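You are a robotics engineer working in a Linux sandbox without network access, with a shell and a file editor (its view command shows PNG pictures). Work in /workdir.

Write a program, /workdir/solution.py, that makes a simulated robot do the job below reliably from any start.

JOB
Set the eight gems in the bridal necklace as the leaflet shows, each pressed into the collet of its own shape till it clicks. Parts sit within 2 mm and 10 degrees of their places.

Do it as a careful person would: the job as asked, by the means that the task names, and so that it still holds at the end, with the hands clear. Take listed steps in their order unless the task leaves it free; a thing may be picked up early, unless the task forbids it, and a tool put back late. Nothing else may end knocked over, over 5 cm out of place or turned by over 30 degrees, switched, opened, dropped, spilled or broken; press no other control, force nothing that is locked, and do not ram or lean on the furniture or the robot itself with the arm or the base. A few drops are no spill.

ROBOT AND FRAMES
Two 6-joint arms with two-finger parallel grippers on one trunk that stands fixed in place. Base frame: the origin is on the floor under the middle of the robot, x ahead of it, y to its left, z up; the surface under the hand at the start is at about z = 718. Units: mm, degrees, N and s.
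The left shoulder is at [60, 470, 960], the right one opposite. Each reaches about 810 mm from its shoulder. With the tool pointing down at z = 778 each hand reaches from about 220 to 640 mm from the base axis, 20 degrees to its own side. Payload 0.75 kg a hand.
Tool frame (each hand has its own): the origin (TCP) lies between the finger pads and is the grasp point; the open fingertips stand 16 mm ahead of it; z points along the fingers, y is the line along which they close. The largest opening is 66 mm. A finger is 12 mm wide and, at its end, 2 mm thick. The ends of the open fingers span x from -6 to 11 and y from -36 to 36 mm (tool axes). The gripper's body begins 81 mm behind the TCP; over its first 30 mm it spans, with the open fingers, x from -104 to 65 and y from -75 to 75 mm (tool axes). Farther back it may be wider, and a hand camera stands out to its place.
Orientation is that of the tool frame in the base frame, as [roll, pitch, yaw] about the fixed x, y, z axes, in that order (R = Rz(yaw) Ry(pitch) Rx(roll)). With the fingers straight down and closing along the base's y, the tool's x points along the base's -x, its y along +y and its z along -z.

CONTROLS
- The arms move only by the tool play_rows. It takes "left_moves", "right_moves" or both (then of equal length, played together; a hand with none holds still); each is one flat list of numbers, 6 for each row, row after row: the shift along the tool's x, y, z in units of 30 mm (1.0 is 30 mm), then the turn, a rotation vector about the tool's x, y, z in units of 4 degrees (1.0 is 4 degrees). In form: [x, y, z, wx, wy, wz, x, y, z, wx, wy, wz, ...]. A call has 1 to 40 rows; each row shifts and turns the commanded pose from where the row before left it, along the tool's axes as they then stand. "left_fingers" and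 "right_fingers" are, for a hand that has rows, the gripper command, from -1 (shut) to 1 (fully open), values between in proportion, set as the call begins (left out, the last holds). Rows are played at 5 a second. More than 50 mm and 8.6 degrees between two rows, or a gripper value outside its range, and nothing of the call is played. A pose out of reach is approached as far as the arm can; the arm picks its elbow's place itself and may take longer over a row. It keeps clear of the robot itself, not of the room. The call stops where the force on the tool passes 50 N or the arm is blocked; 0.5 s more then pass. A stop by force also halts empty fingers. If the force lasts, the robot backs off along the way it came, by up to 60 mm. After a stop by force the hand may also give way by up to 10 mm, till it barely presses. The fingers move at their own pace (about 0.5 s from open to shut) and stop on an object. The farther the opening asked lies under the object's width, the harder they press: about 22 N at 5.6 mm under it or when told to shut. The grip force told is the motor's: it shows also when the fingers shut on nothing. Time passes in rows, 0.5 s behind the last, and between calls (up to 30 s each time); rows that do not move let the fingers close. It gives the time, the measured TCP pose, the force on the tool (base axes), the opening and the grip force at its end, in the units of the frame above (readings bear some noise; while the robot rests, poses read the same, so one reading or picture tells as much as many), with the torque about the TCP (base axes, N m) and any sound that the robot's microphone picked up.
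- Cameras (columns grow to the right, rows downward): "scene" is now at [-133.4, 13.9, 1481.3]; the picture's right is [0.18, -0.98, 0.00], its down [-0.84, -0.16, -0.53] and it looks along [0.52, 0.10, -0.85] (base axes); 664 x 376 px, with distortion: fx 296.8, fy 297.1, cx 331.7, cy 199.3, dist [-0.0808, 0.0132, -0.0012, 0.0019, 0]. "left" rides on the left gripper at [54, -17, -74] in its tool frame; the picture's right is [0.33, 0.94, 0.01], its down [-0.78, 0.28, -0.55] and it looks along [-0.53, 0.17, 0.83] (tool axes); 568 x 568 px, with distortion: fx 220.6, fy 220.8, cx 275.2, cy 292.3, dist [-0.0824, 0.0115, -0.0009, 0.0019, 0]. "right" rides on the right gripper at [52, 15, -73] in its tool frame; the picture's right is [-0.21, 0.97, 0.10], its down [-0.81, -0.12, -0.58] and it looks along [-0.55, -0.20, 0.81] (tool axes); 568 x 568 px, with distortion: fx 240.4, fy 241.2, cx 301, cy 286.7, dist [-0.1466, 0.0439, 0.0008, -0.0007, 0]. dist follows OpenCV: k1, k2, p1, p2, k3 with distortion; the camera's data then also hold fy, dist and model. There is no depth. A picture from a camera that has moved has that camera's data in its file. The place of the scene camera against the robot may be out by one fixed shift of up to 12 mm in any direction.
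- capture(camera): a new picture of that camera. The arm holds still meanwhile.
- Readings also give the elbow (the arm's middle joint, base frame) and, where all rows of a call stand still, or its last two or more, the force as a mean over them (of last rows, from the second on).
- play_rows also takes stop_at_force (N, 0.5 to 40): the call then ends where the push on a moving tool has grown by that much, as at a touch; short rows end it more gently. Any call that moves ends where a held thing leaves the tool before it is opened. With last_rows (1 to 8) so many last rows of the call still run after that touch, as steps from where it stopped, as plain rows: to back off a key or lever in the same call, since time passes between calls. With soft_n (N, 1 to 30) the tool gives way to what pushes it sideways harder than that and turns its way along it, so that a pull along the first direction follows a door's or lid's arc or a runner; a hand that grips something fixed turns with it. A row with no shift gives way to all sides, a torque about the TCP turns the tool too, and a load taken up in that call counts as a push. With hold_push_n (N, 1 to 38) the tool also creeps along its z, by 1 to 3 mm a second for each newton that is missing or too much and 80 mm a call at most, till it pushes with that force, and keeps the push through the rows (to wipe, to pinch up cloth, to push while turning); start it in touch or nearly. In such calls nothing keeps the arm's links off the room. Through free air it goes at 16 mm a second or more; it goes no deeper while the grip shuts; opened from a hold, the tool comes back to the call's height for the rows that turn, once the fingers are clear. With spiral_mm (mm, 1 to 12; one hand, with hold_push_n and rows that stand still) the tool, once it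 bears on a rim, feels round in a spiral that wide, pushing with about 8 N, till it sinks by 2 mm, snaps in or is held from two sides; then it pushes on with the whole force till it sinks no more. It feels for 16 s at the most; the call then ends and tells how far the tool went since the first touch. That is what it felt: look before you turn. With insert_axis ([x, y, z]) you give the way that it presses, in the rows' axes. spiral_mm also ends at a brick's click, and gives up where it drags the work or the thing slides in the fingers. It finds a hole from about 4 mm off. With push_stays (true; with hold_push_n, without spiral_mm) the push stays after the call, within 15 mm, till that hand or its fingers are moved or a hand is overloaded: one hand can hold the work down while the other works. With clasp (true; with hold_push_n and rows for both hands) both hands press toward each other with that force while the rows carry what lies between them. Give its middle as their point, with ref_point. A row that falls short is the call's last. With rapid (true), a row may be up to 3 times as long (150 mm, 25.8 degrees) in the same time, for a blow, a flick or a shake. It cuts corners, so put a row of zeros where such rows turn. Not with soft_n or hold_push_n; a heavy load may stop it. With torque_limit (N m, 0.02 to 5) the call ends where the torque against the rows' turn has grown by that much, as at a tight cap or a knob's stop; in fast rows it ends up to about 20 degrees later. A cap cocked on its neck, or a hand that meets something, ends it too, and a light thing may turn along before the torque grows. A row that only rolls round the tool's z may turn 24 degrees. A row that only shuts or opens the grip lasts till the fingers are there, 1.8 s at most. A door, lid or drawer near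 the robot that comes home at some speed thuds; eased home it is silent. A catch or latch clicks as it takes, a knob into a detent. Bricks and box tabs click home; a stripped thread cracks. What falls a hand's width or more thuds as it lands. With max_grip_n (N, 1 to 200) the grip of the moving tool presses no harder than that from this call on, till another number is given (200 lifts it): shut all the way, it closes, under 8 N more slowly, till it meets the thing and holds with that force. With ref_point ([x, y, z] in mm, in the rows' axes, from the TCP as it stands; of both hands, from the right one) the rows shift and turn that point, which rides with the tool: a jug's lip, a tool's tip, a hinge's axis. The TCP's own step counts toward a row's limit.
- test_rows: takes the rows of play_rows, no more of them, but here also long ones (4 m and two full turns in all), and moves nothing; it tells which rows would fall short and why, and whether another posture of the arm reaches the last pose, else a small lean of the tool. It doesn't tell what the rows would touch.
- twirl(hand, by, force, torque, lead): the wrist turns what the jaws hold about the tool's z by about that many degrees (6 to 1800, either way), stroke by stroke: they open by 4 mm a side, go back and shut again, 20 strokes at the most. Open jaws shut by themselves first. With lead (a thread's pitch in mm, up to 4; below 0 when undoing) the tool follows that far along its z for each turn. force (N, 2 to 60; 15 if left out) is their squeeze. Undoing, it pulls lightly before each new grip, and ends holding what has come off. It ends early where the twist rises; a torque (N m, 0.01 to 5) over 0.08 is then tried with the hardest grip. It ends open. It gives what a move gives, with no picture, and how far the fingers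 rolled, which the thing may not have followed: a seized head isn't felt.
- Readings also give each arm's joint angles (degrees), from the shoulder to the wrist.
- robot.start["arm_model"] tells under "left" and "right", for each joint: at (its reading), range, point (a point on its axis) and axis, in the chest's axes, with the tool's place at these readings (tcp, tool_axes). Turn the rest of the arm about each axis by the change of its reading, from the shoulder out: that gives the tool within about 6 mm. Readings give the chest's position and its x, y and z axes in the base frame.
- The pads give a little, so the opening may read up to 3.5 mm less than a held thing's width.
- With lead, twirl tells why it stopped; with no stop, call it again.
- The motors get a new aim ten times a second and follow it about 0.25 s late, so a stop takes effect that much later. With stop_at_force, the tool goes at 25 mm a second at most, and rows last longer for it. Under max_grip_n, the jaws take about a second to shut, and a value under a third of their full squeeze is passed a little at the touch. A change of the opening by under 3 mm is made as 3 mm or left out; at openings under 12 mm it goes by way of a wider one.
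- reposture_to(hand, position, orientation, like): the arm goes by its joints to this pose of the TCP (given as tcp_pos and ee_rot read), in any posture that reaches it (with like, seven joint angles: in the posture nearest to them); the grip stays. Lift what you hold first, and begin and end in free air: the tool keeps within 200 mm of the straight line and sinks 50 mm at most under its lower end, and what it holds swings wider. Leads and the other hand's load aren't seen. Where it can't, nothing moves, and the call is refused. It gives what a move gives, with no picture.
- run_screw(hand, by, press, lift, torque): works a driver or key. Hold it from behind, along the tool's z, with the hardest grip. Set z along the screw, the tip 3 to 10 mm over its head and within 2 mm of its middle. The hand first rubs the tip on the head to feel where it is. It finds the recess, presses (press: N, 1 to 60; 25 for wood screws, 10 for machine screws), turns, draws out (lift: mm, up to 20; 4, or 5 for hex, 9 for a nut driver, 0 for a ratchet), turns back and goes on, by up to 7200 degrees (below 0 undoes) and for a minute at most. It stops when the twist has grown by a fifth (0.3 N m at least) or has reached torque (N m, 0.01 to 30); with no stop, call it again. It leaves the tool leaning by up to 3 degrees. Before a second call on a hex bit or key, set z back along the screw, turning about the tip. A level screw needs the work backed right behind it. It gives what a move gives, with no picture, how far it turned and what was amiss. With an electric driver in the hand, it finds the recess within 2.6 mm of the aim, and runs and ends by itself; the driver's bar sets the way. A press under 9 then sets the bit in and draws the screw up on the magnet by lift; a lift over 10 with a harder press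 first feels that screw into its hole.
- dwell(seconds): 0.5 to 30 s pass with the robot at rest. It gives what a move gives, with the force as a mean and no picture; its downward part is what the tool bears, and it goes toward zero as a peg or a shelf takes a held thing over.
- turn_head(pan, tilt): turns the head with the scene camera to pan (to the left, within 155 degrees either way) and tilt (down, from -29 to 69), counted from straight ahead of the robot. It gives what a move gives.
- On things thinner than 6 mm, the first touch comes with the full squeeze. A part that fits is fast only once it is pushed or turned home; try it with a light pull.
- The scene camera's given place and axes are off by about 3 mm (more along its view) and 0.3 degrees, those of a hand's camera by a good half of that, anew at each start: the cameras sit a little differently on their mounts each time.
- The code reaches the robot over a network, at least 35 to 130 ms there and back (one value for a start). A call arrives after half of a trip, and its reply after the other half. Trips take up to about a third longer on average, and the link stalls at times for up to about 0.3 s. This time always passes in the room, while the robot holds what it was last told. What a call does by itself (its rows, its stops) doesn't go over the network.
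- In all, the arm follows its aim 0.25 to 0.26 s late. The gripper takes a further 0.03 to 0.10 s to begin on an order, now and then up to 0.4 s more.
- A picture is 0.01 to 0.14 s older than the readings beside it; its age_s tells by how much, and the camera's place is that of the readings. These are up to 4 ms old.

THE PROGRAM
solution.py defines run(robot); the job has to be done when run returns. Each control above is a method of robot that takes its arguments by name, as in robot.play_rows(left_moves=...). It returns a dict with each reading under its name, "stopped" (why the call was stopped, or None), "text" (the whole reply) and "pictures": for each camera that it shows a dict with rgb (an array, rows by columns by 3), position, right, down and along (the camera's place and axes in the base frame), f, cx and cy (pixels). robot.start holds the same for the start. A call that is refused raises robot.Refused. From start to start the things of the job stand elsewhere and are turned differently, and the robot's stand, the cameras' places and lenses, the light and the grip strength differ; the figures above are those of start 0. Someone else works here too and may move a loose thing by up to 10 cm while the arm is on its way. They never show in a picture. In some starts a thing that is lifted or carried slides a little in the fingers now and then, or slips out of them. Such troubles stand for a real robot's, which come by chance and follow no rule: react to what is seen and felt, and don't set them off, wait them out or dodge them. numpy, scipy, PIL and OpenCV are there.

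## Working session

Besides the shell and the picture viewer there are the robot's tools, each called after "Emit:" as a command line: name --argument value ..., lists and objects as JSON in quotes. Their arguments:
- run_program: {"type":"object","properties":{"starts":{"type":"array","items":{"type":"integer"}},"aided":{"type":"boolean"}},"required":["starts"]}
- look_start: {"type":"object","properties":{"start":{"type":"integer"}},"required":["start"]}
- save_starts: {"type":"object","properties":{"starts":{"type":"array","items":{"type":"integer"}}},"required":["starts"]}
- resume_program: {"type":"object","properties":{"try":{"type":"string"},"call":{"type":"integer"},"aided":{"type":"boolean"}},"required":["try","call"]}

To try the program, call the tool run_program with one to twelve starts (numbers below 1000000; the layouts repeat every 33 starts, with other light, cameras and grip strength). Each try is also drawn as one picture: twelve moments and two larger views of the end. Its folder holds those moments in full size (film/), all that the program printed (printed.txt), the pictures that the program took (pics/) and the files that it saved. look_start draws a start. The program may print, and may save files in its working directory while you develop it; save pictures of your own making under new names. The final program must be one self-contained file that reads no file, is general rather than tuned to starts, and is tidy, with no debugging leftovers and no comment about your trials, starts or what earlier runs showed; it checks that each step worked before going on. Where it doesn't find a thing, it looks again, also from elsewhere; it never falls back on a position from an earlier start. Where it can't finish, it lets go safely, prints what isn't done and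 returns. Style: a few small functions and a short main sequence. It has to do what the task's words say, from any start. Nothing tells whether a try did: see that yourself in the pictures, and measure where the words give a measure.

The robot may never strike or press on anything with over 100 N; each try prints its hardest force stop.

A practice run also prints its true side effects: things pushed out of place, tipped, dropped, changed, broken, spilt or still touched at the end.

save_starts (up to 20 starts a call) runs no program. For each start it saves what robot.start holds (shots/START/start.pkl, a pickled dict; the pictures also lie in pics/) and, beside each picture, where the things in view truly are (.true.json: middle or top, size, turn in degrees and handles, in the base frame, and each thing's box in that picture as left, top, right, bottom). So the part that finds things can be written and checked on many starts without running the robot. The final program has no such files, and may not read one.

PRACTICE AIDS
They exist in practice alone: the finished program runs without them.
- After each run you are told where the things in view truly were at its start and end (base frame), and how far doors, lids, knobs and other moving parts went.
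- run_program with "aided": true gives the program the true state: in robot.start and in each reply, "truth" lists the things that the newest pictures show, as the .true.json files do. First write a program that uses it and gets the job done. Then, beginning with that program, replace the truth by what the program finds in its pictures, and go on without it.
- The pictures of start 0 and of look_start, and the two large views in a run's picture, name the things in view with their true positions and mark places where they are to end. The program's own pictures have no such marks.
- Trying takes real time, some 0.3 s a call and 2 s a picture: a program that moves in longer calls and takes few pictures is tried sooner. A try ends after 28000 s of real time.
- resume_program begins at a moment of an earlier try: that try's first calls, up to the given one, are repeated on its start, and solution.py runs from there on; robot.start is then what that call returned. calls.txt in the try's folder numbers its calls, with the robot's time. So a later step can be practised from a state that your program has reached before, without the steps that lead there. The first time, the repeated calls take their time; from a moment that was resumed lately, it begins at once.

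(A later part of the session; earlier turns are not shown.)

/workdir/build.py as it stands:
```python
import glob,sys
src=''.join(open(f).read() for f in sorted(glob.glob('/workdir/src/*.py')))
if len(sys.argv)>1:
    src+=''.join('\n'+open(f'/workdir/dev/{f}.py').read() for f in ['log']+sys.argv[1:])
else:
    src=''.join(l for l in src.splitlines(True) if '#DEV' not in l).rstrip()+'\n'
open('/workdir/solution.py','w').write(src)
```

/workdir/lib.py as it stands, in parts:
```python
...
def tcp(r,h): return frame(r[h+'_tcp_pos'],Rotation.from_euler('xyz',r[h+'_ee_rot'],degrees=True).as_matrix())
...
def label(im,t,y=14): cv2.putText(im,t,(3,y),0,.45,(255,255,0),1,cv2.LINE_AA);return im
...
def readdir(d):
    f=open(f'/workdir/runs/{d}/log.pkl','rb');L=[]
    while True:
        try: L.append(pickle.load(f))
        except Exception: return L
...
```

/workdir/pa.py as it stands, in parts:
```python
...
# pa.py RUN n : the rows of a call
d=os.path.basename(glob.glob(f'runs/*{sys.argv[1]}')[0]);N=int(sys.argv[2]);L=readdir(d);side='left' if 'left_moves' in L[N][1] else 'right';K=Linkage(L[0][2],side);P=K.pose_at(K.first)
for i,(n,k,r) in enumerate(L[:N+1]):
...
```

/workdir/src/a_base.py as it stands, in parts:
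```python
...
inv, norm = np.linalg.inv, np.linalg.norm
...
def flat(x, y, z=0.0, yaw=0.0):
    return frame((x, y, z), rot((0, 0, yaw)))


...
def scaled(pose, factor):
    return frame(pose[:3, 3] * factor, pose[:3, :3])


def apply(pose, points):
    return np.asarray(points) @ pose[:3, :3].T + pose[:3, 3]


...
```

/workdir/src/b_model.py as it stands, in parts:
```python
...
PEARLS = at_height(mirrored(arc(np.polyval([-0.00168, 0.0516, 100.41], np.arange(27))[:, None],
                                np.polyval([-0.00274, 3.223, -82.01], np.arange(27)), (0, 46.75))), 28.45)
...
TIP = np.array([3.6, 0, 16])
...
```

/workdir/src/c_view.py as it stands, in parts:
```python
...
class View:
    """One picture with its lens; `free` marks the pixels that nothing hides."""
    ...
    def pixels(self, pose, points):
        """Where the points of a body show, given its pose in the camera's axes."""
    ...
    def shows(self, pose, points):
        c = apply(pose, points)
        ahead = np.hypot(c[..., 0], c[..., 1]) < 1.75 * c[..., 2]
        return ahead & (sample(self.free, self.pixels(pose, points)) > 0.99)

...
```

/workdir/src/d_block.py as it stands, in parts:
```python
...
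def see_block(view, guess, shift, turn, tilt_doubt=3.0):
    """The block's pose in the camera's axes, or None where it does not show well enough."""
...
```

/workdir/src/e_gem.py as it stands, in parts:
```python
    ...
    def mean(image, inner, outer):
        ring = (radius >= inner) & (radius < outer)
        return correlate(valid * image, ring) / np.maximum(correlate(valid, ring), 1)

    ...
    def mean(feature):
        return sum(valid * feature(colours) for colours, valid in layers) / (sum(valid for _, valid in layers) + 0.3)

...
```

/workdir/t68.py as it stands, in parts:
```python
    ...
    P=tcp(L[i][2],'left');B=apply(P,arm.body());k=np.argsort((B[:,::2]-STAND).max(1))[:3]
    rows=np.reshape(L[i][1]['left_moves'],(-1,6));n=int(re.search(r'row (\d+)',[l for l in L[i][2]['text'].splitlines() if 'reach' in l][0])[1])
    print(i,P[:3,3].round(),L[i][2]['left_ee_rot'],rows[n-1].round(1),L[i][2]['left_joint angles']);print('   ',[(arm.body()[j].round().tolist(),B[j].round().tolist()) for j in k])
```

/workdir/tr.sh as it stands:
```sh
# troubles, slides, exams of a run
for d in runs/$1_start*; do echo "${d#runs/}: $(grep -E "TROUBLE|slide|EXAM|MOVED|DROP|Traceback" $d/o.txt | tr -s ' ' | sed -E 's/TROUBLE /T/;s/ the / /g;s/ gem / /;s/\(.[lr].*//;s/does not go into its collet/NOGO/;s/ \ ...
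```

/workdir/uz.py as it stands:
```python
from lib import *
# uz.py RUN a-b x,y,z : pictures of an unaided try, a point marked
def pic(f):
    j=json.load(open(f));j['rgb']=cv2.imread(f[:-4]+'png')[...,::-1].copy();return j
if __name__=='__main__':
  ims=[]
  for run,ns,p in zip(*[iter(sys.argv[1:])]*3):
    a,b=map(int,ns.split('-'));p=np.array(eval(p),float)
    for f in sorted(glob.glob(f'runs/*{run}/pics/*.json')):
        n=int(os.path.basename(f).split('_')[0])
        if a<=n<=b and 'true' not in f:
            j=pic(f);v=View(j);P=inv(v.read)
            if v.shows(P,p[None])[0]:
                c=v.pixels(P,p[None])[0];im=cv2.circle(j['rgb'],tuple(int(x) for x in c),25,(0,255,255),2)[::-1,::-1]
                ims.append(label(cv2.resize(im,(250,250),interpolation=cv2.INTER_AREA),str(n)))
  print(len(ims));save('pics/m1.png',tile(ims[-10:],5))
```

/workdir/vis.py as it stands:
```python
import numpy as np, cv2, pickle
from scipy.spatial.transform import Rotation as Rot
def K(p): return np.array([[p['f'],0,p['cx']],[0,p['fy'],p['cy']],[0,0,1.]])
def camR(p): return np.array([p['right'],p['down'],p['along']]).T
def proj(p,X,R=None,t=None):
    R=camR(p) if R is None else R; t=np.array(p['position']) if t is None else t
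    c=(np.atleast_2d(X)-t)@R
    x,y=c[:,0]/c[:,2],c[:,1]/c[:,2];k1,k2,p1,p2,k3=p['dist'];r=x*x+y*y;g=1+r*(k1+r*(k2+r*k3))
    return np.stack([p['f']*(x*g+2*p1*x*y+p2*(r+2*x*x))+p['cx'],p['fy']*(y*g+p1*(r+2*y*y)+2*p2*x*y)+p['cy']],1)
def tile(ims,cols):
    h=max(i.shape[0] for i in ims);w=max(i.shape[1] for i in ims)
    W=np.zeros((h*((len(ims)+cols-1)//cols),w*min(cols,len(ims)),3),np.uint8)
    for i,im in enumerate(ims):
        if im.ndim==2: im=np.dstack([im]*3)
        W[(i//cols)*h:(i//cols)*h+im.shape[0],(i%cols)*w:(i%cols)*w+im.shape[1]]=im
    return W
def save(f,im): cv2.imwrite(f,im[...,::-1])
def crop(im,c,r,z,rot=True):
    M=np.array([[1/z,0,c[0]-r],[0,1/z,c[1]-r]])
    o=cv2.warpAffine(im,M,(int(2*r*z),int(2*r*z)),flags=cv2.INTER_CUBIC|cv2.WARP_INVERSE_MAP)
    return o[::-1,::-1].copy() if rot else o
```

View /workdir/pics/m1.png

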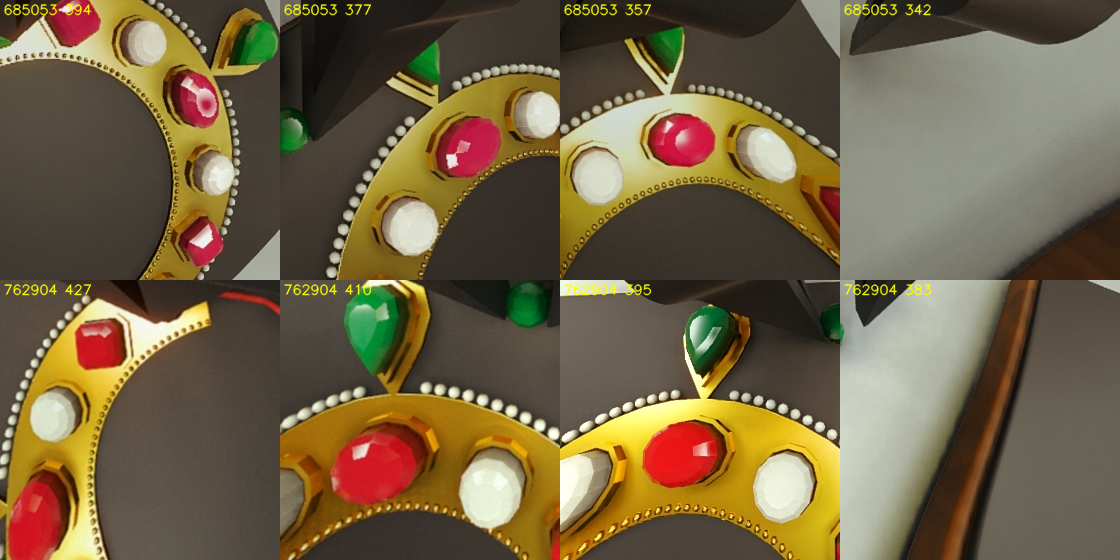

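```bash
cd /workdir; python - <<'E'
import cv2,numpy as np
R=[]
for d,fs in (('685053',('389_right','394_right')),('762904',('423_left','427_left'))):
    row=[cv2.resize(cv2.imread(f'runs/039_start{d}/pics/{f}.png')[::-1,::-1],(400,400),interpolation=cv2.INTER_AREA) for f in fs]
    row.append(cv2.imread(f'runs/039_start{d}/film.png')[600:1000,760:1160])
    R.append(np.hstack(row))
cv2.imwrite('pics/m1.png',np.vstack(R))
E
```

```text
(no output)
```

View /workdir/pics/m1.png

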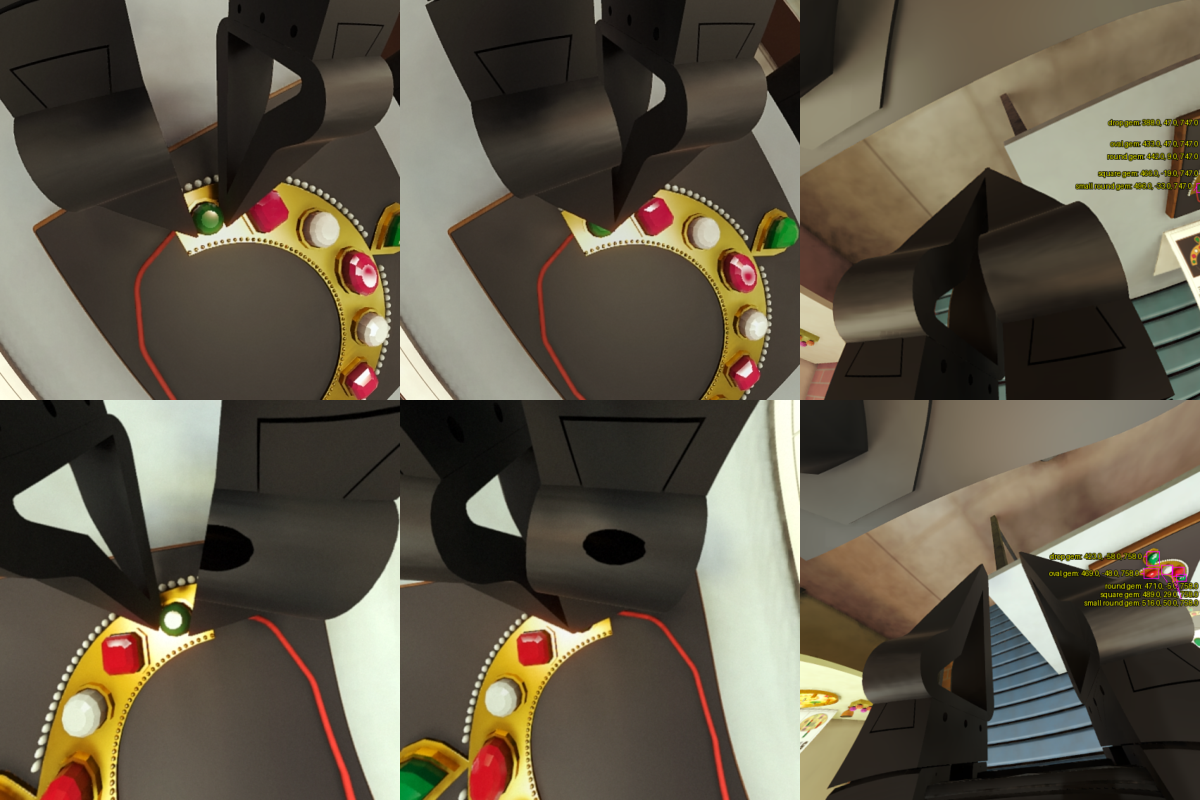

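```bash
cd /workdir; cat > endcheck.py <<'E'
from uz import *
ims=[]
for run,p in zip(sys.argv[1::2],sys.argv[2::2]):
    d=glob.glob(f'runs/*{run}')[0];p=np.array(eval(p),float);k=[]
    for f in sorted([f for f in glob.glob(d+'/pics/*.json') if 'true' not in f],key=lambda f:-int(os.path.basename(f).split('_')[0]))[:30]:
        j=pic(f);v=View(j);P=inv(v.read);c=v.pixels(P,p[None])[0]
        if v.shows(P,p[None])[0] and len(k)<4:
            im=crop(j['rgb'],np.clip(c,60,508),60,1.6,False)[::-1,::-1].copy()
            if np.ptp(im[60:130,60:130].astype(int),axis=2).mean()>35: k.append(label(im,run+' '+os.path.basename(f)[:3]))
    ims+=k
save('pics/m1.png',tile(ims,4))
E
python endcheck.py 762904 540,-115,765
```

```text
(no output)
```

View /workdir/pics/m1.png

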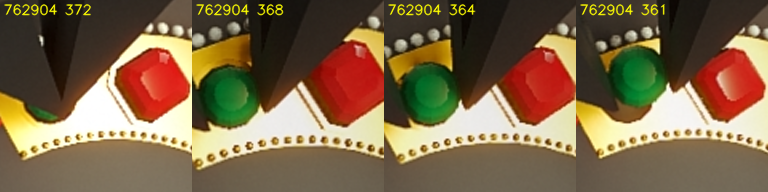

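Emit:
run_program --starts '[98760,677700,243888,765924,962408,361120,504536,881405,738695,768572,805147]'

```text
start 98760: the program ran to its end; ended at 669 s after 356 calls; force stops 0; side effects: none; picture: runs/040_start98760/film.png
truly, at the start (base frame, mm): oval gem middle [554.0, -328.0, 722.0], turned 173.0 degrees; drop gem middle [501.0, -287.0, 722.0], turned 32.0 degrees; round gem middle [404.0, 62.0, 722.0], turned 150.0 degrees; round gem middle [445.0, 127.0, 722.0], turned 144.0 degrees; square gem middle [321.0, 141.0, 722.0], turned -178.0 degrees; square gem middle [497.0, 76.0, 722.0], turned 153.0 degrees; small round gem middle [322.0, -300.0, 722.0], turned 81.0 degrees; small round gem middle [403.0, -363.0, 722.0], turned 162.0 degrees; necklace setting block middle [451.0, -108.0, 732.0], turned -79.0 degrees; scrap tray middle [479.0, 332.0, 729.0], turned -130.0 degrees
truly, at the end (base frame, mm): oval gem middle [429.0, -108.0, 751.0], turned 100.0 degrees; drop gem middle [384.0, -117.0, 751.0], turned -79.0 degrees; round gem middle [431.0, -68.0, 751.0], turned 72.0 degrees; round gem middle [445.0, -145.0, 751.0], turned 100.0 degrees; square gem middle [474.0, -168.0, 751.0], turned 11.0 degrees; square gem middle [449.0, -36.0, 751.0], turned 101.0 degrees; small round gem middle [476.0, -17.0, 751.0], turned -106.0 degrees; stained dial middle [290.0, 569.0, 754.0], turned -92.0 degrees; onyx clock case middle [284.0, 569.0, 749.0], turned -92.0 degrees; scrap tray middle [479.0, 332.0, 729.0], turned -130.0 degrees; necklace setting block middle [459.0, -103.0, 732.0], turned -80.0 degrees
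All eight gems are set.

start 677700: the program ran to its end; ended at 680 s after 395 calls; force stops 0; side effects: none; picture: runs/040_start677700/film.png
truly, at the start (base frame, mm): oval gem middle [322.0, 145.0, 716.0], turned -48.0 degrees; drop gem middle [405.0, -195.0, 716.0], turned 7.0 degrees; round gem middle [560.0, 76.0, 716.0], turned 53.0 degrees; round gem middle [380.0, -266.0, 716.0], turned 152.0 degrees; square gem middle [290.0, -359.0, 716.0], turned 61.0 degrees; square gem middle [579.0, -64.0, 716.0], turned -116.0 degrees; small round gem middle [515.0, 168.0, 716.0], turned -139.0 degrees; small round gem middle [287.0, -167.0, 716.0], turned -74.0 degrees; necklace setting block middle [428.0, -21.0, 726.0], turned -85.0 degrees; leaflet middle [760.0, -115.0, 840.0], turned -76.0 degrees
truly, at the end (base frame, mm): oval gem middle [400.0, -25.0, 744.0], turned 96.0 degrees; drop gem middle [357.0, -30.0, 744.0], turned -84.0 degrees; round gem middle [405.0, 13.0, 744.0], turned 6.0 degrees; round gem middle [413.0, -62.0, 744.0], turned 124.0 degrees; square gem middle [425.0, 42.0, 744.0], turned -83.0 degrees; square gem middle [439.0, -86.0, 744.0], turned -84.0 degrees; small round gem middle [452.0, 59.0, 744.0], turned 123.0 degrees; small round gem middle [469.0, -97.0, 744.0], turned 159.0 degrees; scrap tray middle [494.0, 508.0, 725.0], turned -116.0 degrees; hour hand middle [373.0, 717.0, 758.0], turned -85.0 degrees; knurled ring nut middle [361.0, 716.0, 749.0], turned -85.0 degrees; stained dial middle [361.0, 716.0, 750.0], turned -85.0 degrees; onyx clock case middle [354.0, 715.0, 744.0], turned -85.0 degrees
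All eight gems are set.

start 243888: the program ran to its end; ended at 747 s after 419 calls; force stops 0; side effects: none; picture: runs/040_start243888/film.png
truly, at the start (base frame, mm): oval gem middle [543.0, -289.0, 727.0], turned -5.0 degrees; drop gem middle [376.0, 320.0, 727.0], turned -95.0 degrees; round gem middle [579.0, -172.0, 727.0], turned -38.0 degrees; round gem middle [596.0, -231.0, 727.0], turned 144.0 degrees; square gem middle [481.0, -163.0, 727.0], turned 4.0 degrees; small round gem middle [446.0, 236.0, 727.0], turned 35.0 degrees; necklace setting block middle [508.0, 29.0, 736.0], turned -76.0 degrees
truly, at the end (base frame, mm): oval gem middle [477.0, 24.0, 755.0], turned -75.0 degrees; drop gem middle [434.0, 13.0, 755.0], turned -76.0 degrees; round gem middle [497.0, -12.0, 755.0], turned -76.0 degrees; round gem middle [477.0, 65.0, 755.0], turned 102.0 degrees; square gem middle [526.0, -33.0, 755.0], turned -75.0 degrees; square gem middle [494.0, 97.0, 755.0], turned -76.0 degrees; small round gem middle [559.0, -39.0, 755.0], turned -166.0 degrees; scrap tray middle [461.0, 532.0, 735.0], turned -85.0 degrees; stained dial middle [281.0, 724.0, 759.0], turned -50.0 degrees; onyx clock case middle [276.0, 720.0, 754.0], turned -50.0 degrees
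All eight gems are set.

start 765924: the program ran to its end; ended at 589 s after 331 calls; force stops 0; side effects: none; picture: runs/040_start765924/film.png
truly, at the start (base frame, mm): oval gem middle [543.0, -249.0, 725.0], turned -34.0 degrees; drop gem middle [455.0, 173.0, 725.0], turned 54.0 degrees; round gem middle [498.0, 120.0, 725.0], turned 68.0 degrees; round gem middle [423.0, -258.0, 725.0], turned 53.0 degrees; square gem middle [287.0, 191.0, 725.0], turned -124.0 degrees; square gem middle [507.0, -295.0, 725.0], turned -62.0 degrees; small round gem middle [450.0, -216.0, 725.0], turned -42.0 degrees; small round gem middle [371.0, 117.0, 725.0], turned 177.0 degrees; necklace setting block middle [453.0, -42.0, 734.0], turned -88.0 degrees; leaflet middle [722.0, 36.0, 850.0], turned -98.0 degrees
truly, at the end (base frame, mm): oval gem middle [426.0, -43.0, 752.0], turned -86.0 degrees; drop gem middle [383.0, -45.0, 752.0], turned -88.0 degrees; round gem middle [434.0, -5.0, 752.0], turned 29.0 degrees; round gem middle [437.0, -81.0, 752.0], turned -118.0 degrees; square gem middle [455.0, 22.0, 752.0], turned 3.0 degrees; square gem middle [460.0, -106.0, 752.0], turned 3.0 degrees; small round gem middle [490.0, -119.0, 752.0], turned 93.0 degrees; small round gem middle [484.0, 37.0, 752.0], turned -89.0 degrees; scrap tray middle [510.0, 497.0, 732.0], turned -74.0 degrees
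All eight gems are set.

start 962408: the program ran to its end; ended at 603 s after 348 calls; force stops 0; side effects: none; picture: runs/040_start962408/film.png
truly, at the start (base frame, mm): oval gem middle [292.0, 107.0, 723.0], turned -79.0 degrees; drop gem middle [422.0, 425.0, 723.0], turned -15.0 degrees; round gem middle [251.0, 337.0, 723.0], turned 54.0 degrees; round gem middle [519.0, -77.0, 723.0], turned 16.0 degrees; square gem middle [587.0, -141.0, 723.0], turned 85.0 degrees; square gem middle [434.0, -208.0, 723.0], turned 23.0 degrees; small round gem middle [339.0, 295.0, 723.0], turned -132.0 degrees; necklace setting block middle [455.0, 75.0, 732.0], turned -82.0 degrees; scrap tray middle [421.0, 579.0, 732.0], turned -63.0 degrees; leaflet middle [743.0, 240.0, 854.0], turned -95.0 degrees
truly, at the end (base frame, mm): oval gem middle [429.0, 81.0, 750.0], turned 99.0 degrees; drop gem middle [387.0, 75.0, 750.0], turned -82.0 degrees; round gem middle [432.0, 119.0, 750.0], turned 8.0 degrees; round gem middle [444.0, 46.0, 750.0], turned 99.0 degrees; square gem middle [469.0, 24.0, 750.0], turned -171.0 degrees; square gem middle [450.0, 148.0, 750.0], turned 98.0 degrees; small round gem middle [476.0, 166.0, 750.0], turned -171.0 degrees; small round gem middle [500.0, 15.0, 750.0], turned 128.0 degrees; scrap tray middle [421.0, 579.0, 732.0], turned -63.0 degrees; necklace setting block middle [458.0, 86.0, 732.0], turned -81.0 degrees
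All eight gems are set.

start 361120: the program ran to its end; ended at 712 s after 419 calls; force stops 0; side effects: none; picture: runs/040_start361120/film.png
truly, at the start (base frame, mm): oval gem middle [418.0, -203.0, 725.0], turned -85.0 degrees; drop gem middle [440.0, 291.0, 725.0], turned 79.0 degrees; round gem middle [324.0, 117.0, 725.0], turned 157.0 degrees; round gem middle [519.0, -171.0, 725.0], turned 0.0 degrees; square gem middle [421.0, -64.0, 725.0], turned -89.0 degrees; square gem middle [452.0, 442.0, 725.0], turned -142.0 degrees; small round gem middle [609.0, -64.0, 725.0], turned -47.0 degrees; small round gem middle [468.0, 351.0, 725.0], turned -26.0 degrees; necklace setting block middle [481.0, 130.0, 735.0], turned -79.0 degrees
truly, at the end (base frame, mm): oval gem middle [452.0, 125.0, 755.0], turned -83.0 degrees; drop gem middle [406.0, 117.0, 755.0], turned -80.0 degrees; round gem middle [469.0, 87.0, 755.0], turned -167.0 degrees; square gem middle [498.0, 63.0, 755.0], turned 99.0 degrees; small round gem middle [532.0, 54.0, 755.0], turned 67.0 degrees; scrap tray middle [412.0, 630.0, 734.0], turned -64.0 degrees; necklace setting block middle [484.0, 131.0, 735.0], turned -80.0 degrees
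All eight gems are set.

start 504536: the program ran to its end; ended at 652 s after 372 calls; force stops 0; side effects: none; picture: runs/040_start504536/film.png
truly, at the start (base frame, mm): oval gem middle [567.0, -195.0, 730.0], turned -127.0 degrees; drop gem middle [387.0, 134.0, 730.0], turned -42.0 degrees; round gem middle [556.0, -264.0, 730.0], turned -89.0 degrees; round gem middle [454.0, -266.0, 730.0], turned 172.0 degrees; square gem middle [523.0, -236.0, 730.0], turned -125.0 degrees; square gem middle [424.0, 190.0, 730.0], turned -95.0 degrees; small round gem middle [295.0, 146.0, 730.0], turned -68.0 degrees; small round gem middle [416.0, 281.0, 730.0], turned 171.0 degrees; necklace setting block middle [466.0, -61.0, 739.0], turned -39.0 degrees; leaflet middle [766.0, 10.0, 852.0], turned -105.0 degrees
truly, at the end (base frame, mm): oval gem middle [447.0, -82.0, 757.0], turned 139.0 degrees; drop gem middle [421.0, -114.0, 757.0], turned -40.0 degrees; round gem middle [424.0, -52.0, 757.0], turned -160.0 degrees; round gem middle [481.0, -98.0, 757.0], turned 51.0 degrees; square gem middle [418.0, -19.0, 757.0], turned -129.0 degrees; square gem middle [514.0, -96.0, 757.0], turned -129.0 degrees; small round gem middle [542.0, -83.0, 757.0], turned -156.0 degrees; small round gem middle [425.0, 11.0, 757.0], turned -156.0 degrees; scrap tray middle [503.0, 415.0, 738.0], turned -53.0 degrees; minute hand middle [466.0, 675.0, 778.0], turned -69.0 degrees; hour hand middle [458.0, 672.0, 770.0], turned -69.0 degrees; stained dial middle [448.0, 668.0, 761.0], turned -69.0 degrees; onyx clock case middle [442.0, 666.0, 756.0], turned -69.0 degrees; necklace setting block middle [465.0, -59.0, 739.0], turned -39.0 degrees
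All eight gems are set.

start 881405: the program ran to its end; ended at 578 s after 319 calls; force stops 0; side effects: none; picture: runs/040_start881405/film.png
truly, at the start (base frame, mm): oval gem middle [397.0, 42.0, 736.0], turned -57.0 degrees; drop gem middle [573.0, 128.0, 736.0], turned -125.0 degrees; round gem middle [480.0, -247.0, 736.0], turned -14.0 degrees; round gem middle [587.0, -302.0, 736.0], turned 23.0 degrees; square gem middle [414.0, -154.0, 736.0], turned 32.0 degrees; square gem middle [610.0, 194.0, 736.0], turned -3.0 degrees; small round gem middle [578.0, -226.0, 736.0], turned -157.0 degrees; small round gem middle [651.0, 158.0, 736.0], turned 133.0 degrees; necklace setting block middle [576.0, -41.0, 745.0], turned -82.0 degrees
truly, at the end (base frame, mm): oval gem middle [547.0, -45.0, 764.0], turned -81.0 degrees; drop gem middle [501.0, -52.0, 764.0], turned -83.0 degrees; round gem middle [551.0, -4.0, 764.0], turned 97.0 degrees; round gem middle [562.0, -83.0, 764.0], turned 8.0 degrees; square gem middle [590.0, -107.0, 764.0], turned -82.0 degrees; square gem middle [570.0, 27.0, 764.0], turned 10.0 degrees; small round gem middle [622.0, -117.0, 764.0], turned -80.0 degrees; small round gem middle [598.0, 45.0, 764.0], turned 69.0 degrees; scrap tray middle [597.0, 411.0, 743.0], turned -81.0 degrees
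All eight gems are set.

start 738695: the program ran to its end; ended at 611 s after 360 calls; force stops 0; side effects: none; picture: runs/040_start738695/film.png
truly, at the start (base frame, mm): oval gem middle [500.0, 362.0, 732.0], turned -162.0 degrees; drop gem middle [313.0, 314.0, 732.0], turned 41.0 degrees; round gem middle [553.0, 209.0, 732.0], turned -125.0 degrees; round gem middle [390.0, -232.0, 732.0], turned -128.0 degrees; square gem middle [544.0, -91.0, 732.0], turned 28.0 degrees; square gem middle [357.0, -134.0, 732.0], turned -142.0 degrees; small round gem middle [500.0, 232.0, 732.0], turned 33.0 degrees; necklace setting block middle [391.0, 112.0, 742.0], turned -75.0 degrees; scrap tray middle [377.0, 639.0, 740.0], turned -135.0 degrees; leaflet middle [737.0, 86.0, 860.0], turned -88.0 degrees
truly, at the end (base frame, mm): oval gem middle [366.0, 111.0, 761.0], turned 106.0 degrees; drop gem middle [323.0, 98.0, 761.0], turned -71.0 degrees; round gem middle [364.0, 152.0, 761.0], turned -12.0 degrees; round gem middle [387.0, 77.0, 761.0], turned 170.0 degrees; square gem middle [418.0, 58.0, 761.0], turned 107.0 degrees; square gem middle [378.0, 185.0, 761.0], turned 17.0 degrees; small round gem middle [451.0, 53.0, 761.0], turned 81.0 degrees; small round gem middle [402.0, 208.0, 761.0], turned 166.0 degrees; necklace setting block middle [396.0, 121.0, 742.0], turned -72.0 degrees; scrap tray middle [377.0, 639.0, 740.0], turned -135.0 degrees
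All eight gems are set.

start 768572: the program ran to its end; ended at 778 s after 452 calls; force stops 0; side effects: none; picture: runs/040_start768572/film.png
truly, at the start (base frame, mm): oval gem middle [426.0, -324.0, 725.0], turned 20.0 degrees; drop gem middle [306.0, 126.0, 725.0], turned -65.0 degrees; round gem middle [419.0, -380.0, 725.0], turned -84.0 degrees; square gem middle [500.0, 12.0, 725.0], turned 45.0 degrees; square gem middle [451.0, 72.0, 725.0], turned -131.0 degrees; small round gem middle [267.0, 76.0, 725.0], turned 88.0 degrees; small round gem middle [395.0, 166.0, 725.0], turned 175.0 degrees; necklace setting block middle [364.0, -81.0, 733.0], turned -87.0 degrees; scrap tray middle [453.0, 359.0, 733.0], turned -91.0 degrees
truly, at the end (base frame, mm): oval gem middle [337.0, -73.0, 751.0], turned 91.0 degrees; drop gem middle [295.0, -74.0, 751.0], turned -90.0 degrees; round gem middle [346.0, -37.0, 751.0], turned -60.0 degrees; round gem middle [347.0, -110.0, 751.0], turned -28.0 degrees; square gem middle [369.0, -135.0, 751.0], turned 180.0 degrees; square gem middle [367.0, -11.0, 751.0], turned 0.0 degrees; small round gem middle [397.0, -148.0, 751.0], turned 154.0 degrees; small round gem middle [395.0, 3.0, 751.0], turned 93.0 degrees; scrap tray middle [453.0, 359.0, 733.0], turned -91.0 degrees; knurled dome nut middle [281.0, 695.0, 782.0], turned -59.0 degrees; minute hand middle [298.0, 704.0, 772.0], turned -59.0 degrees; hour hand middle [291.0, 700.0, 764.0], turned -59.0 degrees; knurled ring nut middle [281.0, 695.0, 755.0], turned -59.0 degrees; stained dial middle [281.0, 695.0, 755.0], turned -59.0 degrees; onyx clock case middle [276.0, 691.0, 750.0], turned -59.0 degrees; necklace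 setting block middle [366.0, -73.0, 733.0], turned -89.0 degrees
All eight gems are set.

start 805147: the program ran to its end; ended at 720 s after 388 calls; force stops 0; side effects: none; picture: runs/040_start805147/film.png
truly, at the start (base frame, mm): oval gem middle [331.0, 199.0, 723.0], turned -78.0 degrees; drop gem middle [426.0, 211.0, 723.0], turned 64.0 degrees; round gem middle [328.0, -364.0, 723.0], turned -2.0 degrees; round gem middle [546.0, -265.0, 723.0], turned -19.0 degrees; square gem middle [407.0, -328.0, 723.0], turned 123.0 degrees; square gem middle [383.0, 121.0, 723.0], turned -8.0 degrees; small round gem middle [353.0, 89.0, 723.0], turned 80.0 degrees; small round gem middle [451.0, -282.0, 723.0], turned -49.0 degrees; necklace setting block middle [501.0, -36.0, 733.0], turned -111.0 degrees
truly, at the end (base frame, mm): oval gem middle [501.0, 12.0, 753.0], turned 65.0 degrees; drop gem middle [457.0, 30.0, 753.0], turned -111.0 degrees; round gem middle [526.0, 46.0, 753.0], turned 39.0 degrees; round gem middle [494.0, -30.0, 753.0], turned -48.0 degrees; square gem middle [506.0, -66.0, 753.0], turned 67.0 degrees; square gem middle [560.0, 63.0, 753.0], turned 67.0 degrees; small round gem middle [595.0, 65.0, 753.0], turned 157.0 degrees; small round gem middle [529.0, -93.0, 753.0], turned -142.0 degrees; scrap tray middle [460.0, 421.0, 731.0], turned -123.0 degrees; stained dial middle [472.0, 700.0, 755.0], turned -85.0 degrees
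All eight gems are set.
```

```bash
cd /workdir; export OMP_NUM_THREADS=1; python endcheck.py 98760 506,-176,760 243888 520,119,762 361120 488,210,762 & cat > t75.py <<'E'
from uz import *
d=glob.glob(f'runs/*{sys.argv[1]}')[0];B=flat(*eval(sys.argv[2]));size=float(sys.argv[3]);o=[]
for f in sorted([f for f in glob.glob(d+'/pics/*.json') if 'true' not in f and 'scene' not in f],key=lambda f:int(os.path.basename(f).split('_')[0])):
    v=View(pic(f));g=scaled(inv(v.read)@B,1/size)
    if v.shows(g,PEARLS).mean()<.6 or v.read[2,3]>900: continue
    s=see_block(v,g,120,30,3)
    if s is not None:
        P=v.read@scaled(s,size);o.append(f"{os.path.basename(f)[:5].replace('_','')}:{P[0,3]:.0f},{P[1,3]:.0f}")
print(' '.join(o))
E
python t75.py 805147 501,-36,723,-111 1.05; wait
```

```text
017l:498,-35 022l:496,-37 073l:503,-37 075l:503,-38 085l:503,-38 089l:504,-37 125l:503,-40 127l:503,-40 134l:503,-41 135l:503,-41 139l:503,-41 148l:503,-41 152l:503,-40 192r:500,-41 222r:528,3 225r:530,-5 227r:531,-6 236r:531,-6 240r:531,-2 251l:533,-2 253l:534,-3 261l:533,-4 265l:525,5 267l:525,4 271l:524,3 275l:526,4 303l:526,6 305l:526,5 308l:527,5 312l:527,6 378r:533,-3 390r:533,-4
```

View /workdir/pics/m1.png

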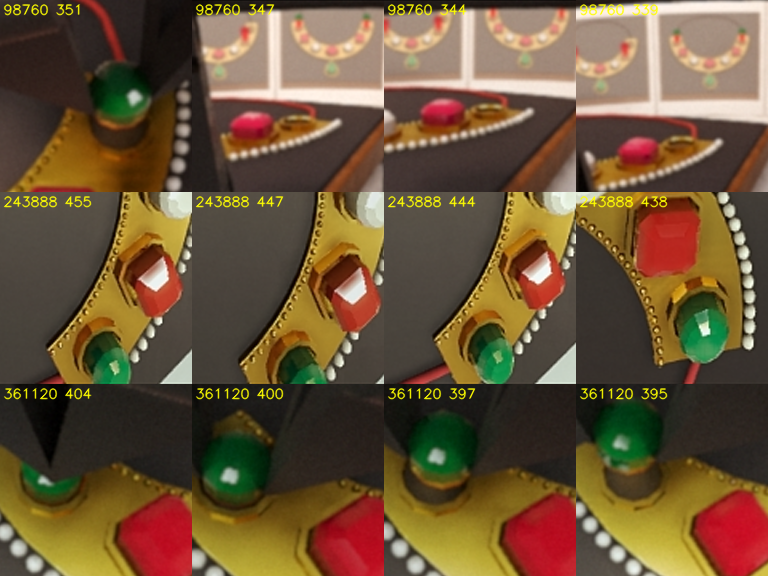

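```bash
cd /workdir; export OMP_NUM_THREADS=1; cat > t76.py <<'E'
from uz import *
d='runs/040_start805147';B=flat(501,-36,723,-111);size=1.05;ims=[]
for f in sorted(glob.glob(d+'/pics/*.json')):
    n=int(os.path.basename(f).split('_')[0])
    if 185<=n<=222 and 'true' not in f:
        j=pic(f);v=View(j);g=scaled(inv(v.read)@B,1/size);s=see_block(v,g,120,30,3) if v.shows(g,PEARLS).mean()>.15 else None
        print(os.path.basename(f)[:5],'camera',v.read[:3,3].round(),None if s is None else (v.read@scaled(s,size))[:2,3].round())
        ims.append(label(cv2.resize(j['rgb'][::-1,::-1],(170,170),interpolation=cv2.INTER_AREA),str(n)))
p=np.array([506,-176,760.])
for f in sorted(glob.glob('runs/040_start98760/pics/*.json')):
    n=int(os.path.basename(f).split('_')[0])
    if n>351 and 'true' not in f:
        j=pic(f);v=View(j);P=inv(v.read)
        if v.shows(P,p[None])[0]: last=ims.append(label(crop(j['rgb'],np.clip(v.pixels(P,p[None])[0],50,518),50,1.7,False)[::-1,::-1].copy(),'b'+str(n)))
save('pics/m1.png',tile(ims[:18],6))
E
python t76.py
```

```text
188_r camera [419. -46. 837.] None
192_r camera [416. -46. 850.] [500. -41.]
203_r camera [ 358. -405.  863.] None
205_r camera [ 312. -326.  865.] None
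208_r camera [ 289. -365.  864.] None
210_r camera [ 307. -375.  873.] None
212_r camera [ 307. -373.  836.] None
216_r camera [ 306. -372.  816.] None
219_r camera [ 306. -373.  818.] None
222_r camera [524.  -7. 868.] [528.   3.]
```

View /workdir/pics/m1.png

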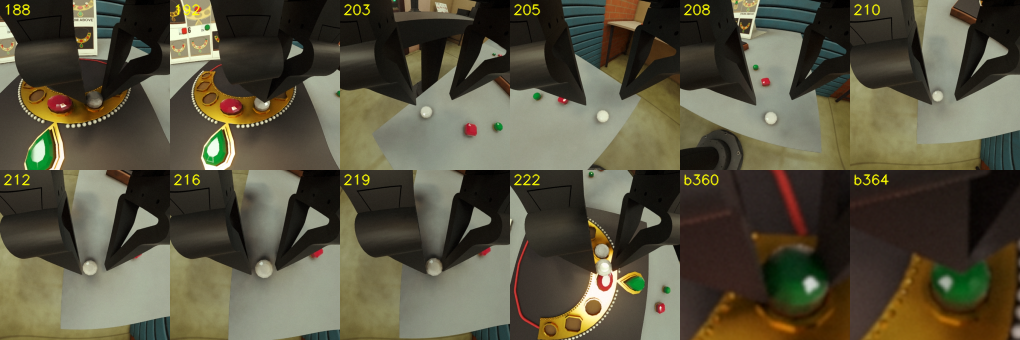

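```bash
cd /workdir; python - <<'E'
import glob,os
d='runs/040_start805147';C=[l.split() for l in open(d+'/calls.txt')];caps=[c[0] for c in C if c[-1]=='capture']
P=sorted({int(os.path.basename(f).split('_')[0]) for f in glob.glob(d+'/pics/*.png')}-{0});print(len(caps),len(P),[(p,c) for p,c in zip(P,caps) if 185<p<225])
E
cat > solution.py <<'E'
def run(robot):
    for t in robot.capture(camera="scene")["truth"]:
        if "block" in t["name"] or "oval" in t["name"]: print(t["name"], t["centre"])
E
```

```text
100 100 [(188, '159'), (192, '163'), (203, '173'), (205, '175'), (208, '177'), (210, '179'), (212, '181'), (216, '185'), (219, '188'), (222, '190')]
```

Emit:
resume_program --try "040_start805147" --call 171 --aided true

```text
start 805147: the program ran to its end; ended at 321 s after 1 calls; force stops 0; side effects: necklace stone is still touched; picture: runs/041_start805147/film.png
truly, at the start (base frame, mm): oval gem middle [331.0, 199.0, 723.0], turned -78.0 degrees; drop gem middle [426.0, 211.0, 723.0], turned 64.0 degrees; round gem middle [328.0, -364.0, 723.0], turned -2.0 degrees; round gem middle [546.0, -265.0, 723.0], turned -19.0 degrees; square gem middle [407.0, -328.0, 723.0], turned 123.0 degrees; square gem middle [383.0, 121.0, 723.0], turned -8.0 degrees; small round gem middle [353.0, 89.0, 723.0], turned 80.0 degrees; small round gem middle [451.0, -282.0, 723.0], turned -49.0 degrees; necklace setting block middle [501.0, -36.0, 733.0], turned -111.0 degrees
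truly, at the end (base frame, mm): oval gem middle [471.0, -25.0, 753.0], turned 67.0 degrees; drop gem middle [427.0, -8.0, 753.0], turned -109.0 degrees; round gem middle [328.0, -364.0, 723.0], turned -2.0 degrees; round gem middle [466.0, -68.0, 753.0], turned -48.0 degrees; square gem middle [407.0, -328.0, 723.0], turned 123.0 degrees; square gem middle [383.0, 121.0, 723.0], turned -8.0 degrees; small round gem middle [353.0, 89.0, 723.0], turned 80.0 degrees; small round gem middle [451.0, -282.0, 723.0], turned -49.0 degrees; necklace setting block middle [502.0, -37.0, 733.0], turned -111.0 degrees; scrap tray middle [460.0, 421.0, 731.0], turned -123.0 degrees; leaflet middle [802.0, 34.0, 847.0], turned -101.0 degrees; knurled dome nut middle [472.0, 700.0, 782.0], turned -85.0 degrees; minute hand middle [492.0, 702.0, 772.0], turned -85.0 degrees; hour hand middle [484.0, 701.0, 763.0], turned -85.0 degrees; knurled ring nut middle [472.0, 700.0, 754.0], turned -85.0 degrees; stained dial middle [472.0, 700.0, 755.0], turned -85.0 degrees
oval gem [471.0, -25.0, 753.0]
necklace setting block [502.0, -37.0, 733.0]
```

Emit:
resume_program --try "040_start805147" --call 188 --aided true

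```text
start 805147: the program ran to its end; ended at 354 s after 1 calls; force stops 0; side effects: necklace stone is still touched; picture: runs/042_start805147/film.png
truly, at the start (base frame, mm): oval gem middle [331.0, 199.0, 723.0], turned -78.0 degrees; drop gem middle [426.0, 211.0, 723.0], turned 64.0 degrees; round gem middle [328.0, -364.0, 723.0], turned -2.0 degrees; round gem middle [546.0, -265.0, 723.0], turned -19.0 degrees; square gem middle [407.0, -328.0, 723.0], turned 123.0 degrees; square gem middle [383.0, 121.0, 723.0], turned -8.0 degrees; small round gem middle [353.0, 89.0, 723.0], turned 80.0 degrees; small round gem middle [451.0, -282.0, 723.0], turned -49.0 degrees; necklace setting block middle [501.0, -36.0, 733.0], turned -111.0 degrees
truly, at the end (base frame, mm): oval gem middle [473.0, -21.0, 753.0], turned 67.0 degrees; drop gem middle [429.0, -4.0, 753.0], turned -109.0 degrees; round gem middle [329.0, -363.0, 723.0], turned -3.0 degrees; round gem middle [468.0, -63.0, 753.0], turned -48.0 degrees; square gem middle [407.0, -328.0, 723.0], turned 123.0 degrees; square gem middle [383.0, 121.0, 723.0], turned -8.0 degrees; small round gem middle [353.0, 89.0, 723.0], turned 80.0 degrees; scrap tray middle [460.0, 421.0, 731.0], turned -123.0 degrees; necklace setting block middle [504.0, -33.0, 733.0], turned -111.0 degrees; stained dial middle [472.0, 700.0, 755.0], turned -85.0 degrees
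oval gem [473.0, -21.0, 753.0]
necklace setting block [504.0, -33.0, 733.0]
```

```bash
cd /workdir; cp old/solution_039.py solution.py; cmp solution.py runs/040_start805147/solution.py && echo restored
```

```text
restored
```

```bash
cd /workdir; export OMP_NUM_THREADS=1; cat > t77.py <<'E'
from lib import *
for d in sorted(sum([glob.glob(f'runs/{r}_*') for r in sys.argv[1:]],[])):
    L=readdir(os.path.basename(d));last=None
    for i,(n,k,r) in enumerate(L):
        b=[t for t in r.get('truth') or [] if 'block' in t['name']]
        if not b: continue
        c=np.array(b[0]['centre'])
        if last and norm(c-last[1])>12:
            mv=[(j,h,L[j][2]) for j in range(last[0],i) for h in ('left','right') if h+'_moves' in L[j][1]]
            j,h,rr=mv[-1];prev=[x for _,_,x in L[:j] if 'left_force' in x][-1];a,e=apply(tcp(prev,h),TIP),apply(tcp(rr,h),TIP)
            print(d[5:8]+d[14:],last[0],i,'jump',(c-last[1])[:2],'turn',b[0]['yaw']-last[2],'hand',(e-a)[:2].round(),'end',(e-c+(0,0,10)).round(),'gap',rr[h+'_finger_gap'])
        last=i,c,b[0]['yaw']
E
python t77.py 030 031 033 034 037
```

```text
0346010 92 93 jump [  5. -22.] turn 2.0 hand [-0.  0.] end [-33.  10.  38.] gap 0.0
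0346010 153 154 jump [  4. -13.] turn 3.0 hand [0. 0.] end [-78.  11.  22.] gap 0.0
0347013 341 342 jump [-5. 17.] turn 1.0 hand [-0.  0.] end [ 51. -70.  35.] gap 0.0
```

```bash
cd /workdir; export OMP_NUM_THREADS=1; cat > t77.py <<'E'
from lib import *
for d in sorted(sum([glob.glob(f'runs/{r}_*') for r in sys.argv[1:]],[])):
    L=readdir(os.path.basename(d));last=None;o=[];first=None
    for i,(n,k,r) in enumerate(L):
        b=[t for t in r.get('truth') or [] if 'block' in t['name']]
        if not b: continue
        c=np.array(b[0]['centre']);first=c if first is None else first
        if last and norm(c-last[1])>5:
            h='left' if 'left_moves' in k else 'right' if 'right_moves' in k else None
            e=(apply(tcp(r,h),TIP)-c+(0,0,10)).round().astype(int).tolist() if h else ''
            o.append(f"{i}{'' if i-last[0]==1 else '*'}:{(c-last[1])[:2].astype(int).tolist()}@{e}".replace(' ',''))
        last=i,c
    if norm(c-first)>17: print(d[5:8]+d[14:],round(norm(c-first)),*o)
E
python t77.py 030 031 033 034 037
```

```text
0336010 18 81:[-3,7]@[-13,127,58] 205:[5,-3]@[117,118,51] 276:[7,2]@[58,-191,55]
0344003 26 250:[9,3]@[157,-68,54]
0346010 67 93:[5,-22]@[-40,14,52] 147:[-1,-9]@[-75,-2,22] 154:[4,-13]@[-84,6,53] 214:[10,5]@[151,20,53]
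0347013 19 342:[-5,17]@[41,-73,52]
```

```bash
cd /workdir; python build.py none
```

```text
(no output)
```

Emit:
run_program --starts '[805147]' --aided true

```text
start 805147: the program ran to its end; ended at 593 s after 333 calls; force stops 0; side effects: none; picture: runs/043_start805147/film.png
truly, at the start (base frame, mm): oval gem middle [331.0, 199.0, 723.0], turned -78.0 degrees; drop gem middle [426.0, 211.0, 723.0], turned 64.0 degrees; round gem middle [328.0, -364.0, 723.0], turned -2.0 degrees; round gem middle [546.0, -265.0, 723.0], turned -19.0 degrees; square gem middle [407.0, -328.0, 723.0], turned 123.0 degrees; square gem middle [383.0, 121.0, 723.0], turned -8.0 degrees; small round gem middle [353.0, 89.0, 723.0], turned 80.0 degrees; small round gem middle [451.0, -282.0, 723.0], turned -49.0 degrees; necklace setting block middle [501.0, -36.0, 733.0], turned -111.0 degrees
truly, at the end (base frame, mm): oval gem middle [478.0, -25.0, 753.0], turned 68.0 degrees; drop gem middle [434.0, -8.0, 753.0], turned -111.0 degrees; round gem middle [503.0, 9.0, 753.0], turned 99.0 degrees; round gem middle [473.0, -68.0, 753.0], turned 7.0 degrees; square gem middle [485.0, -103.0, 753.0], turned 67.0 degrees; square gem middle [536.0, 27.0, 753.0], turned 69.0 degrees; small round gem middle [571.0, 30.0, 753.0], turned 159.0 degrees; small round gem middle [509.0, -129.0, 753.0], turned -113.0 degrees; scrap tray middle [460.0, 421.0, 731.0], turned -123.0 degrees; stained dial middle [472.0, 700.0, 755.0], turned -85.0 degrees; onyx clock case middle [466.0, 699.0, 749.0], turned -85.0 degrees
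All eight gems are set.
```

```bash
cd /workdir; cp old/solution_039.py solution.py; export OMP_NUM_THREADS=1; ./tr.sh 043; python t77.py 043; sed -n '186,191p' runs/040_start805147/calls.txt | tr '\n' ';'; echo; sed -n '186,191p' runs/043_start805147/calls.txt | tr '\n' ';'; grep -E "look (17|18|19)" runs/043_start805147/o.txt | tr -s ' ' | cut -c1-70
```

```text
043_start805147: EXAM 158 round 0 0.92;
186 352.7 s play_rows;187 354.1 s play_rows;188 354.2 s capture;189 362.9 s play_rows;190 363.0 s capture;191 372.4 s play_rows;
186 336.7 s play_rows;187 337.7 s play_rows;188 338.9 s play_rows;189 340.1 s play_rows;190 341.5 s play_rows;191 351.8 s play_rows; look 18 left pearls 0.70 ag 0.98 True [-0.8 0.5 0.3] [ 0. -0.2 -0.1]
 look 171 right pearls 0.43 ag 0.99 True [-2.8 -1.9 -1.7] [ 0.1 0.2 -0
 look 174 right pearls 0.39 ag 0.97 True [-0. -0.4 0.2] [ 0.2 0.2 -0.1
 look 177 right pearls 0.35 ag 0.97 True [-0.8 -1.1 0.1] [-0.1 -0.1 0.
 look 181 right pearls 0.61 ag 0.99 True [-0.2 -0. -0.2] [ 0. 0. -0.]
 look 193 left pearls 0.20 ag 0.00 False [0. 0. 0.] [ 0. -0. -0.]
 look 195 left pearls 0.00 ag 0.00 False [0. 0. 0.] [ 0. -0. -0.]
```

```bash
cd /workdir && cmp solution.py old/solution_039.py && echo same && wc solution.py && ls
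```

```text
same
 1569  9683 74947 solution.py
an1.py
an2.py
ba0.py
ba1.py
ba2.py
br.sh
build.py
bz.py
carve.py
closeups.py
ctx.sh
cu.py
dev
dg.sh
dv.py
e.py
ed.py
endcheck.py
endv.py
ex.py
ex2.py
exams.pkl
exs.py
fin.py
fz.py
gemposes.pkl
gz.py
hd.py
hist.py
jl.py
kin.py
lay.py
lay2.py
laydist.pkl
leaf.py
lib.py
mont.py
near.pkl
o1.txt
o2.txt
old
pa.py
par.pkl
pics
poses0.pkl
pv.py
r2.py
rect0.py
rp.py
runs
sh.py
shots
solution.py
src
start0
startblock.pkl
sv.py
sz.py
t1.py
t10.py
t11.py
t12.py
t13.py
t14.py
t15.py
t16.py
t2.py
t20.py
t21.py
t22.py
t23.py
t24.py
t25.py
t26.py
t27.py
t28.py
t29.py
t3.py
t30.py
t31.py
t32.py
t33.py
t34.py
t35.py
t36.py
t37.py
t38.py
t39.py
t4.py
t40.py
t41.py
t42.py
t43.py
t44.py
t45.py
t46.py
t47.py
t48.py
t49.py
t5.py
t50.py
t51.py
t52.py
t53.py
t54.py
t55.py
t56.py
t57.py
t58.py
t59.py
t6.py
t60.py
t61.py
t62.py
t63.py
t64.py
t65.py
t66.py
t67.py
t68.py
t69.py
t7.py
t70.py
t71.py
t72.py
t73.py
t74.py
t75.py
t76.py
t77.py
t8.py
t9.py
tab.py
tab.txt
tr.sh
uz.py
velvet.pkl
vis.py
yaws.pkl
```

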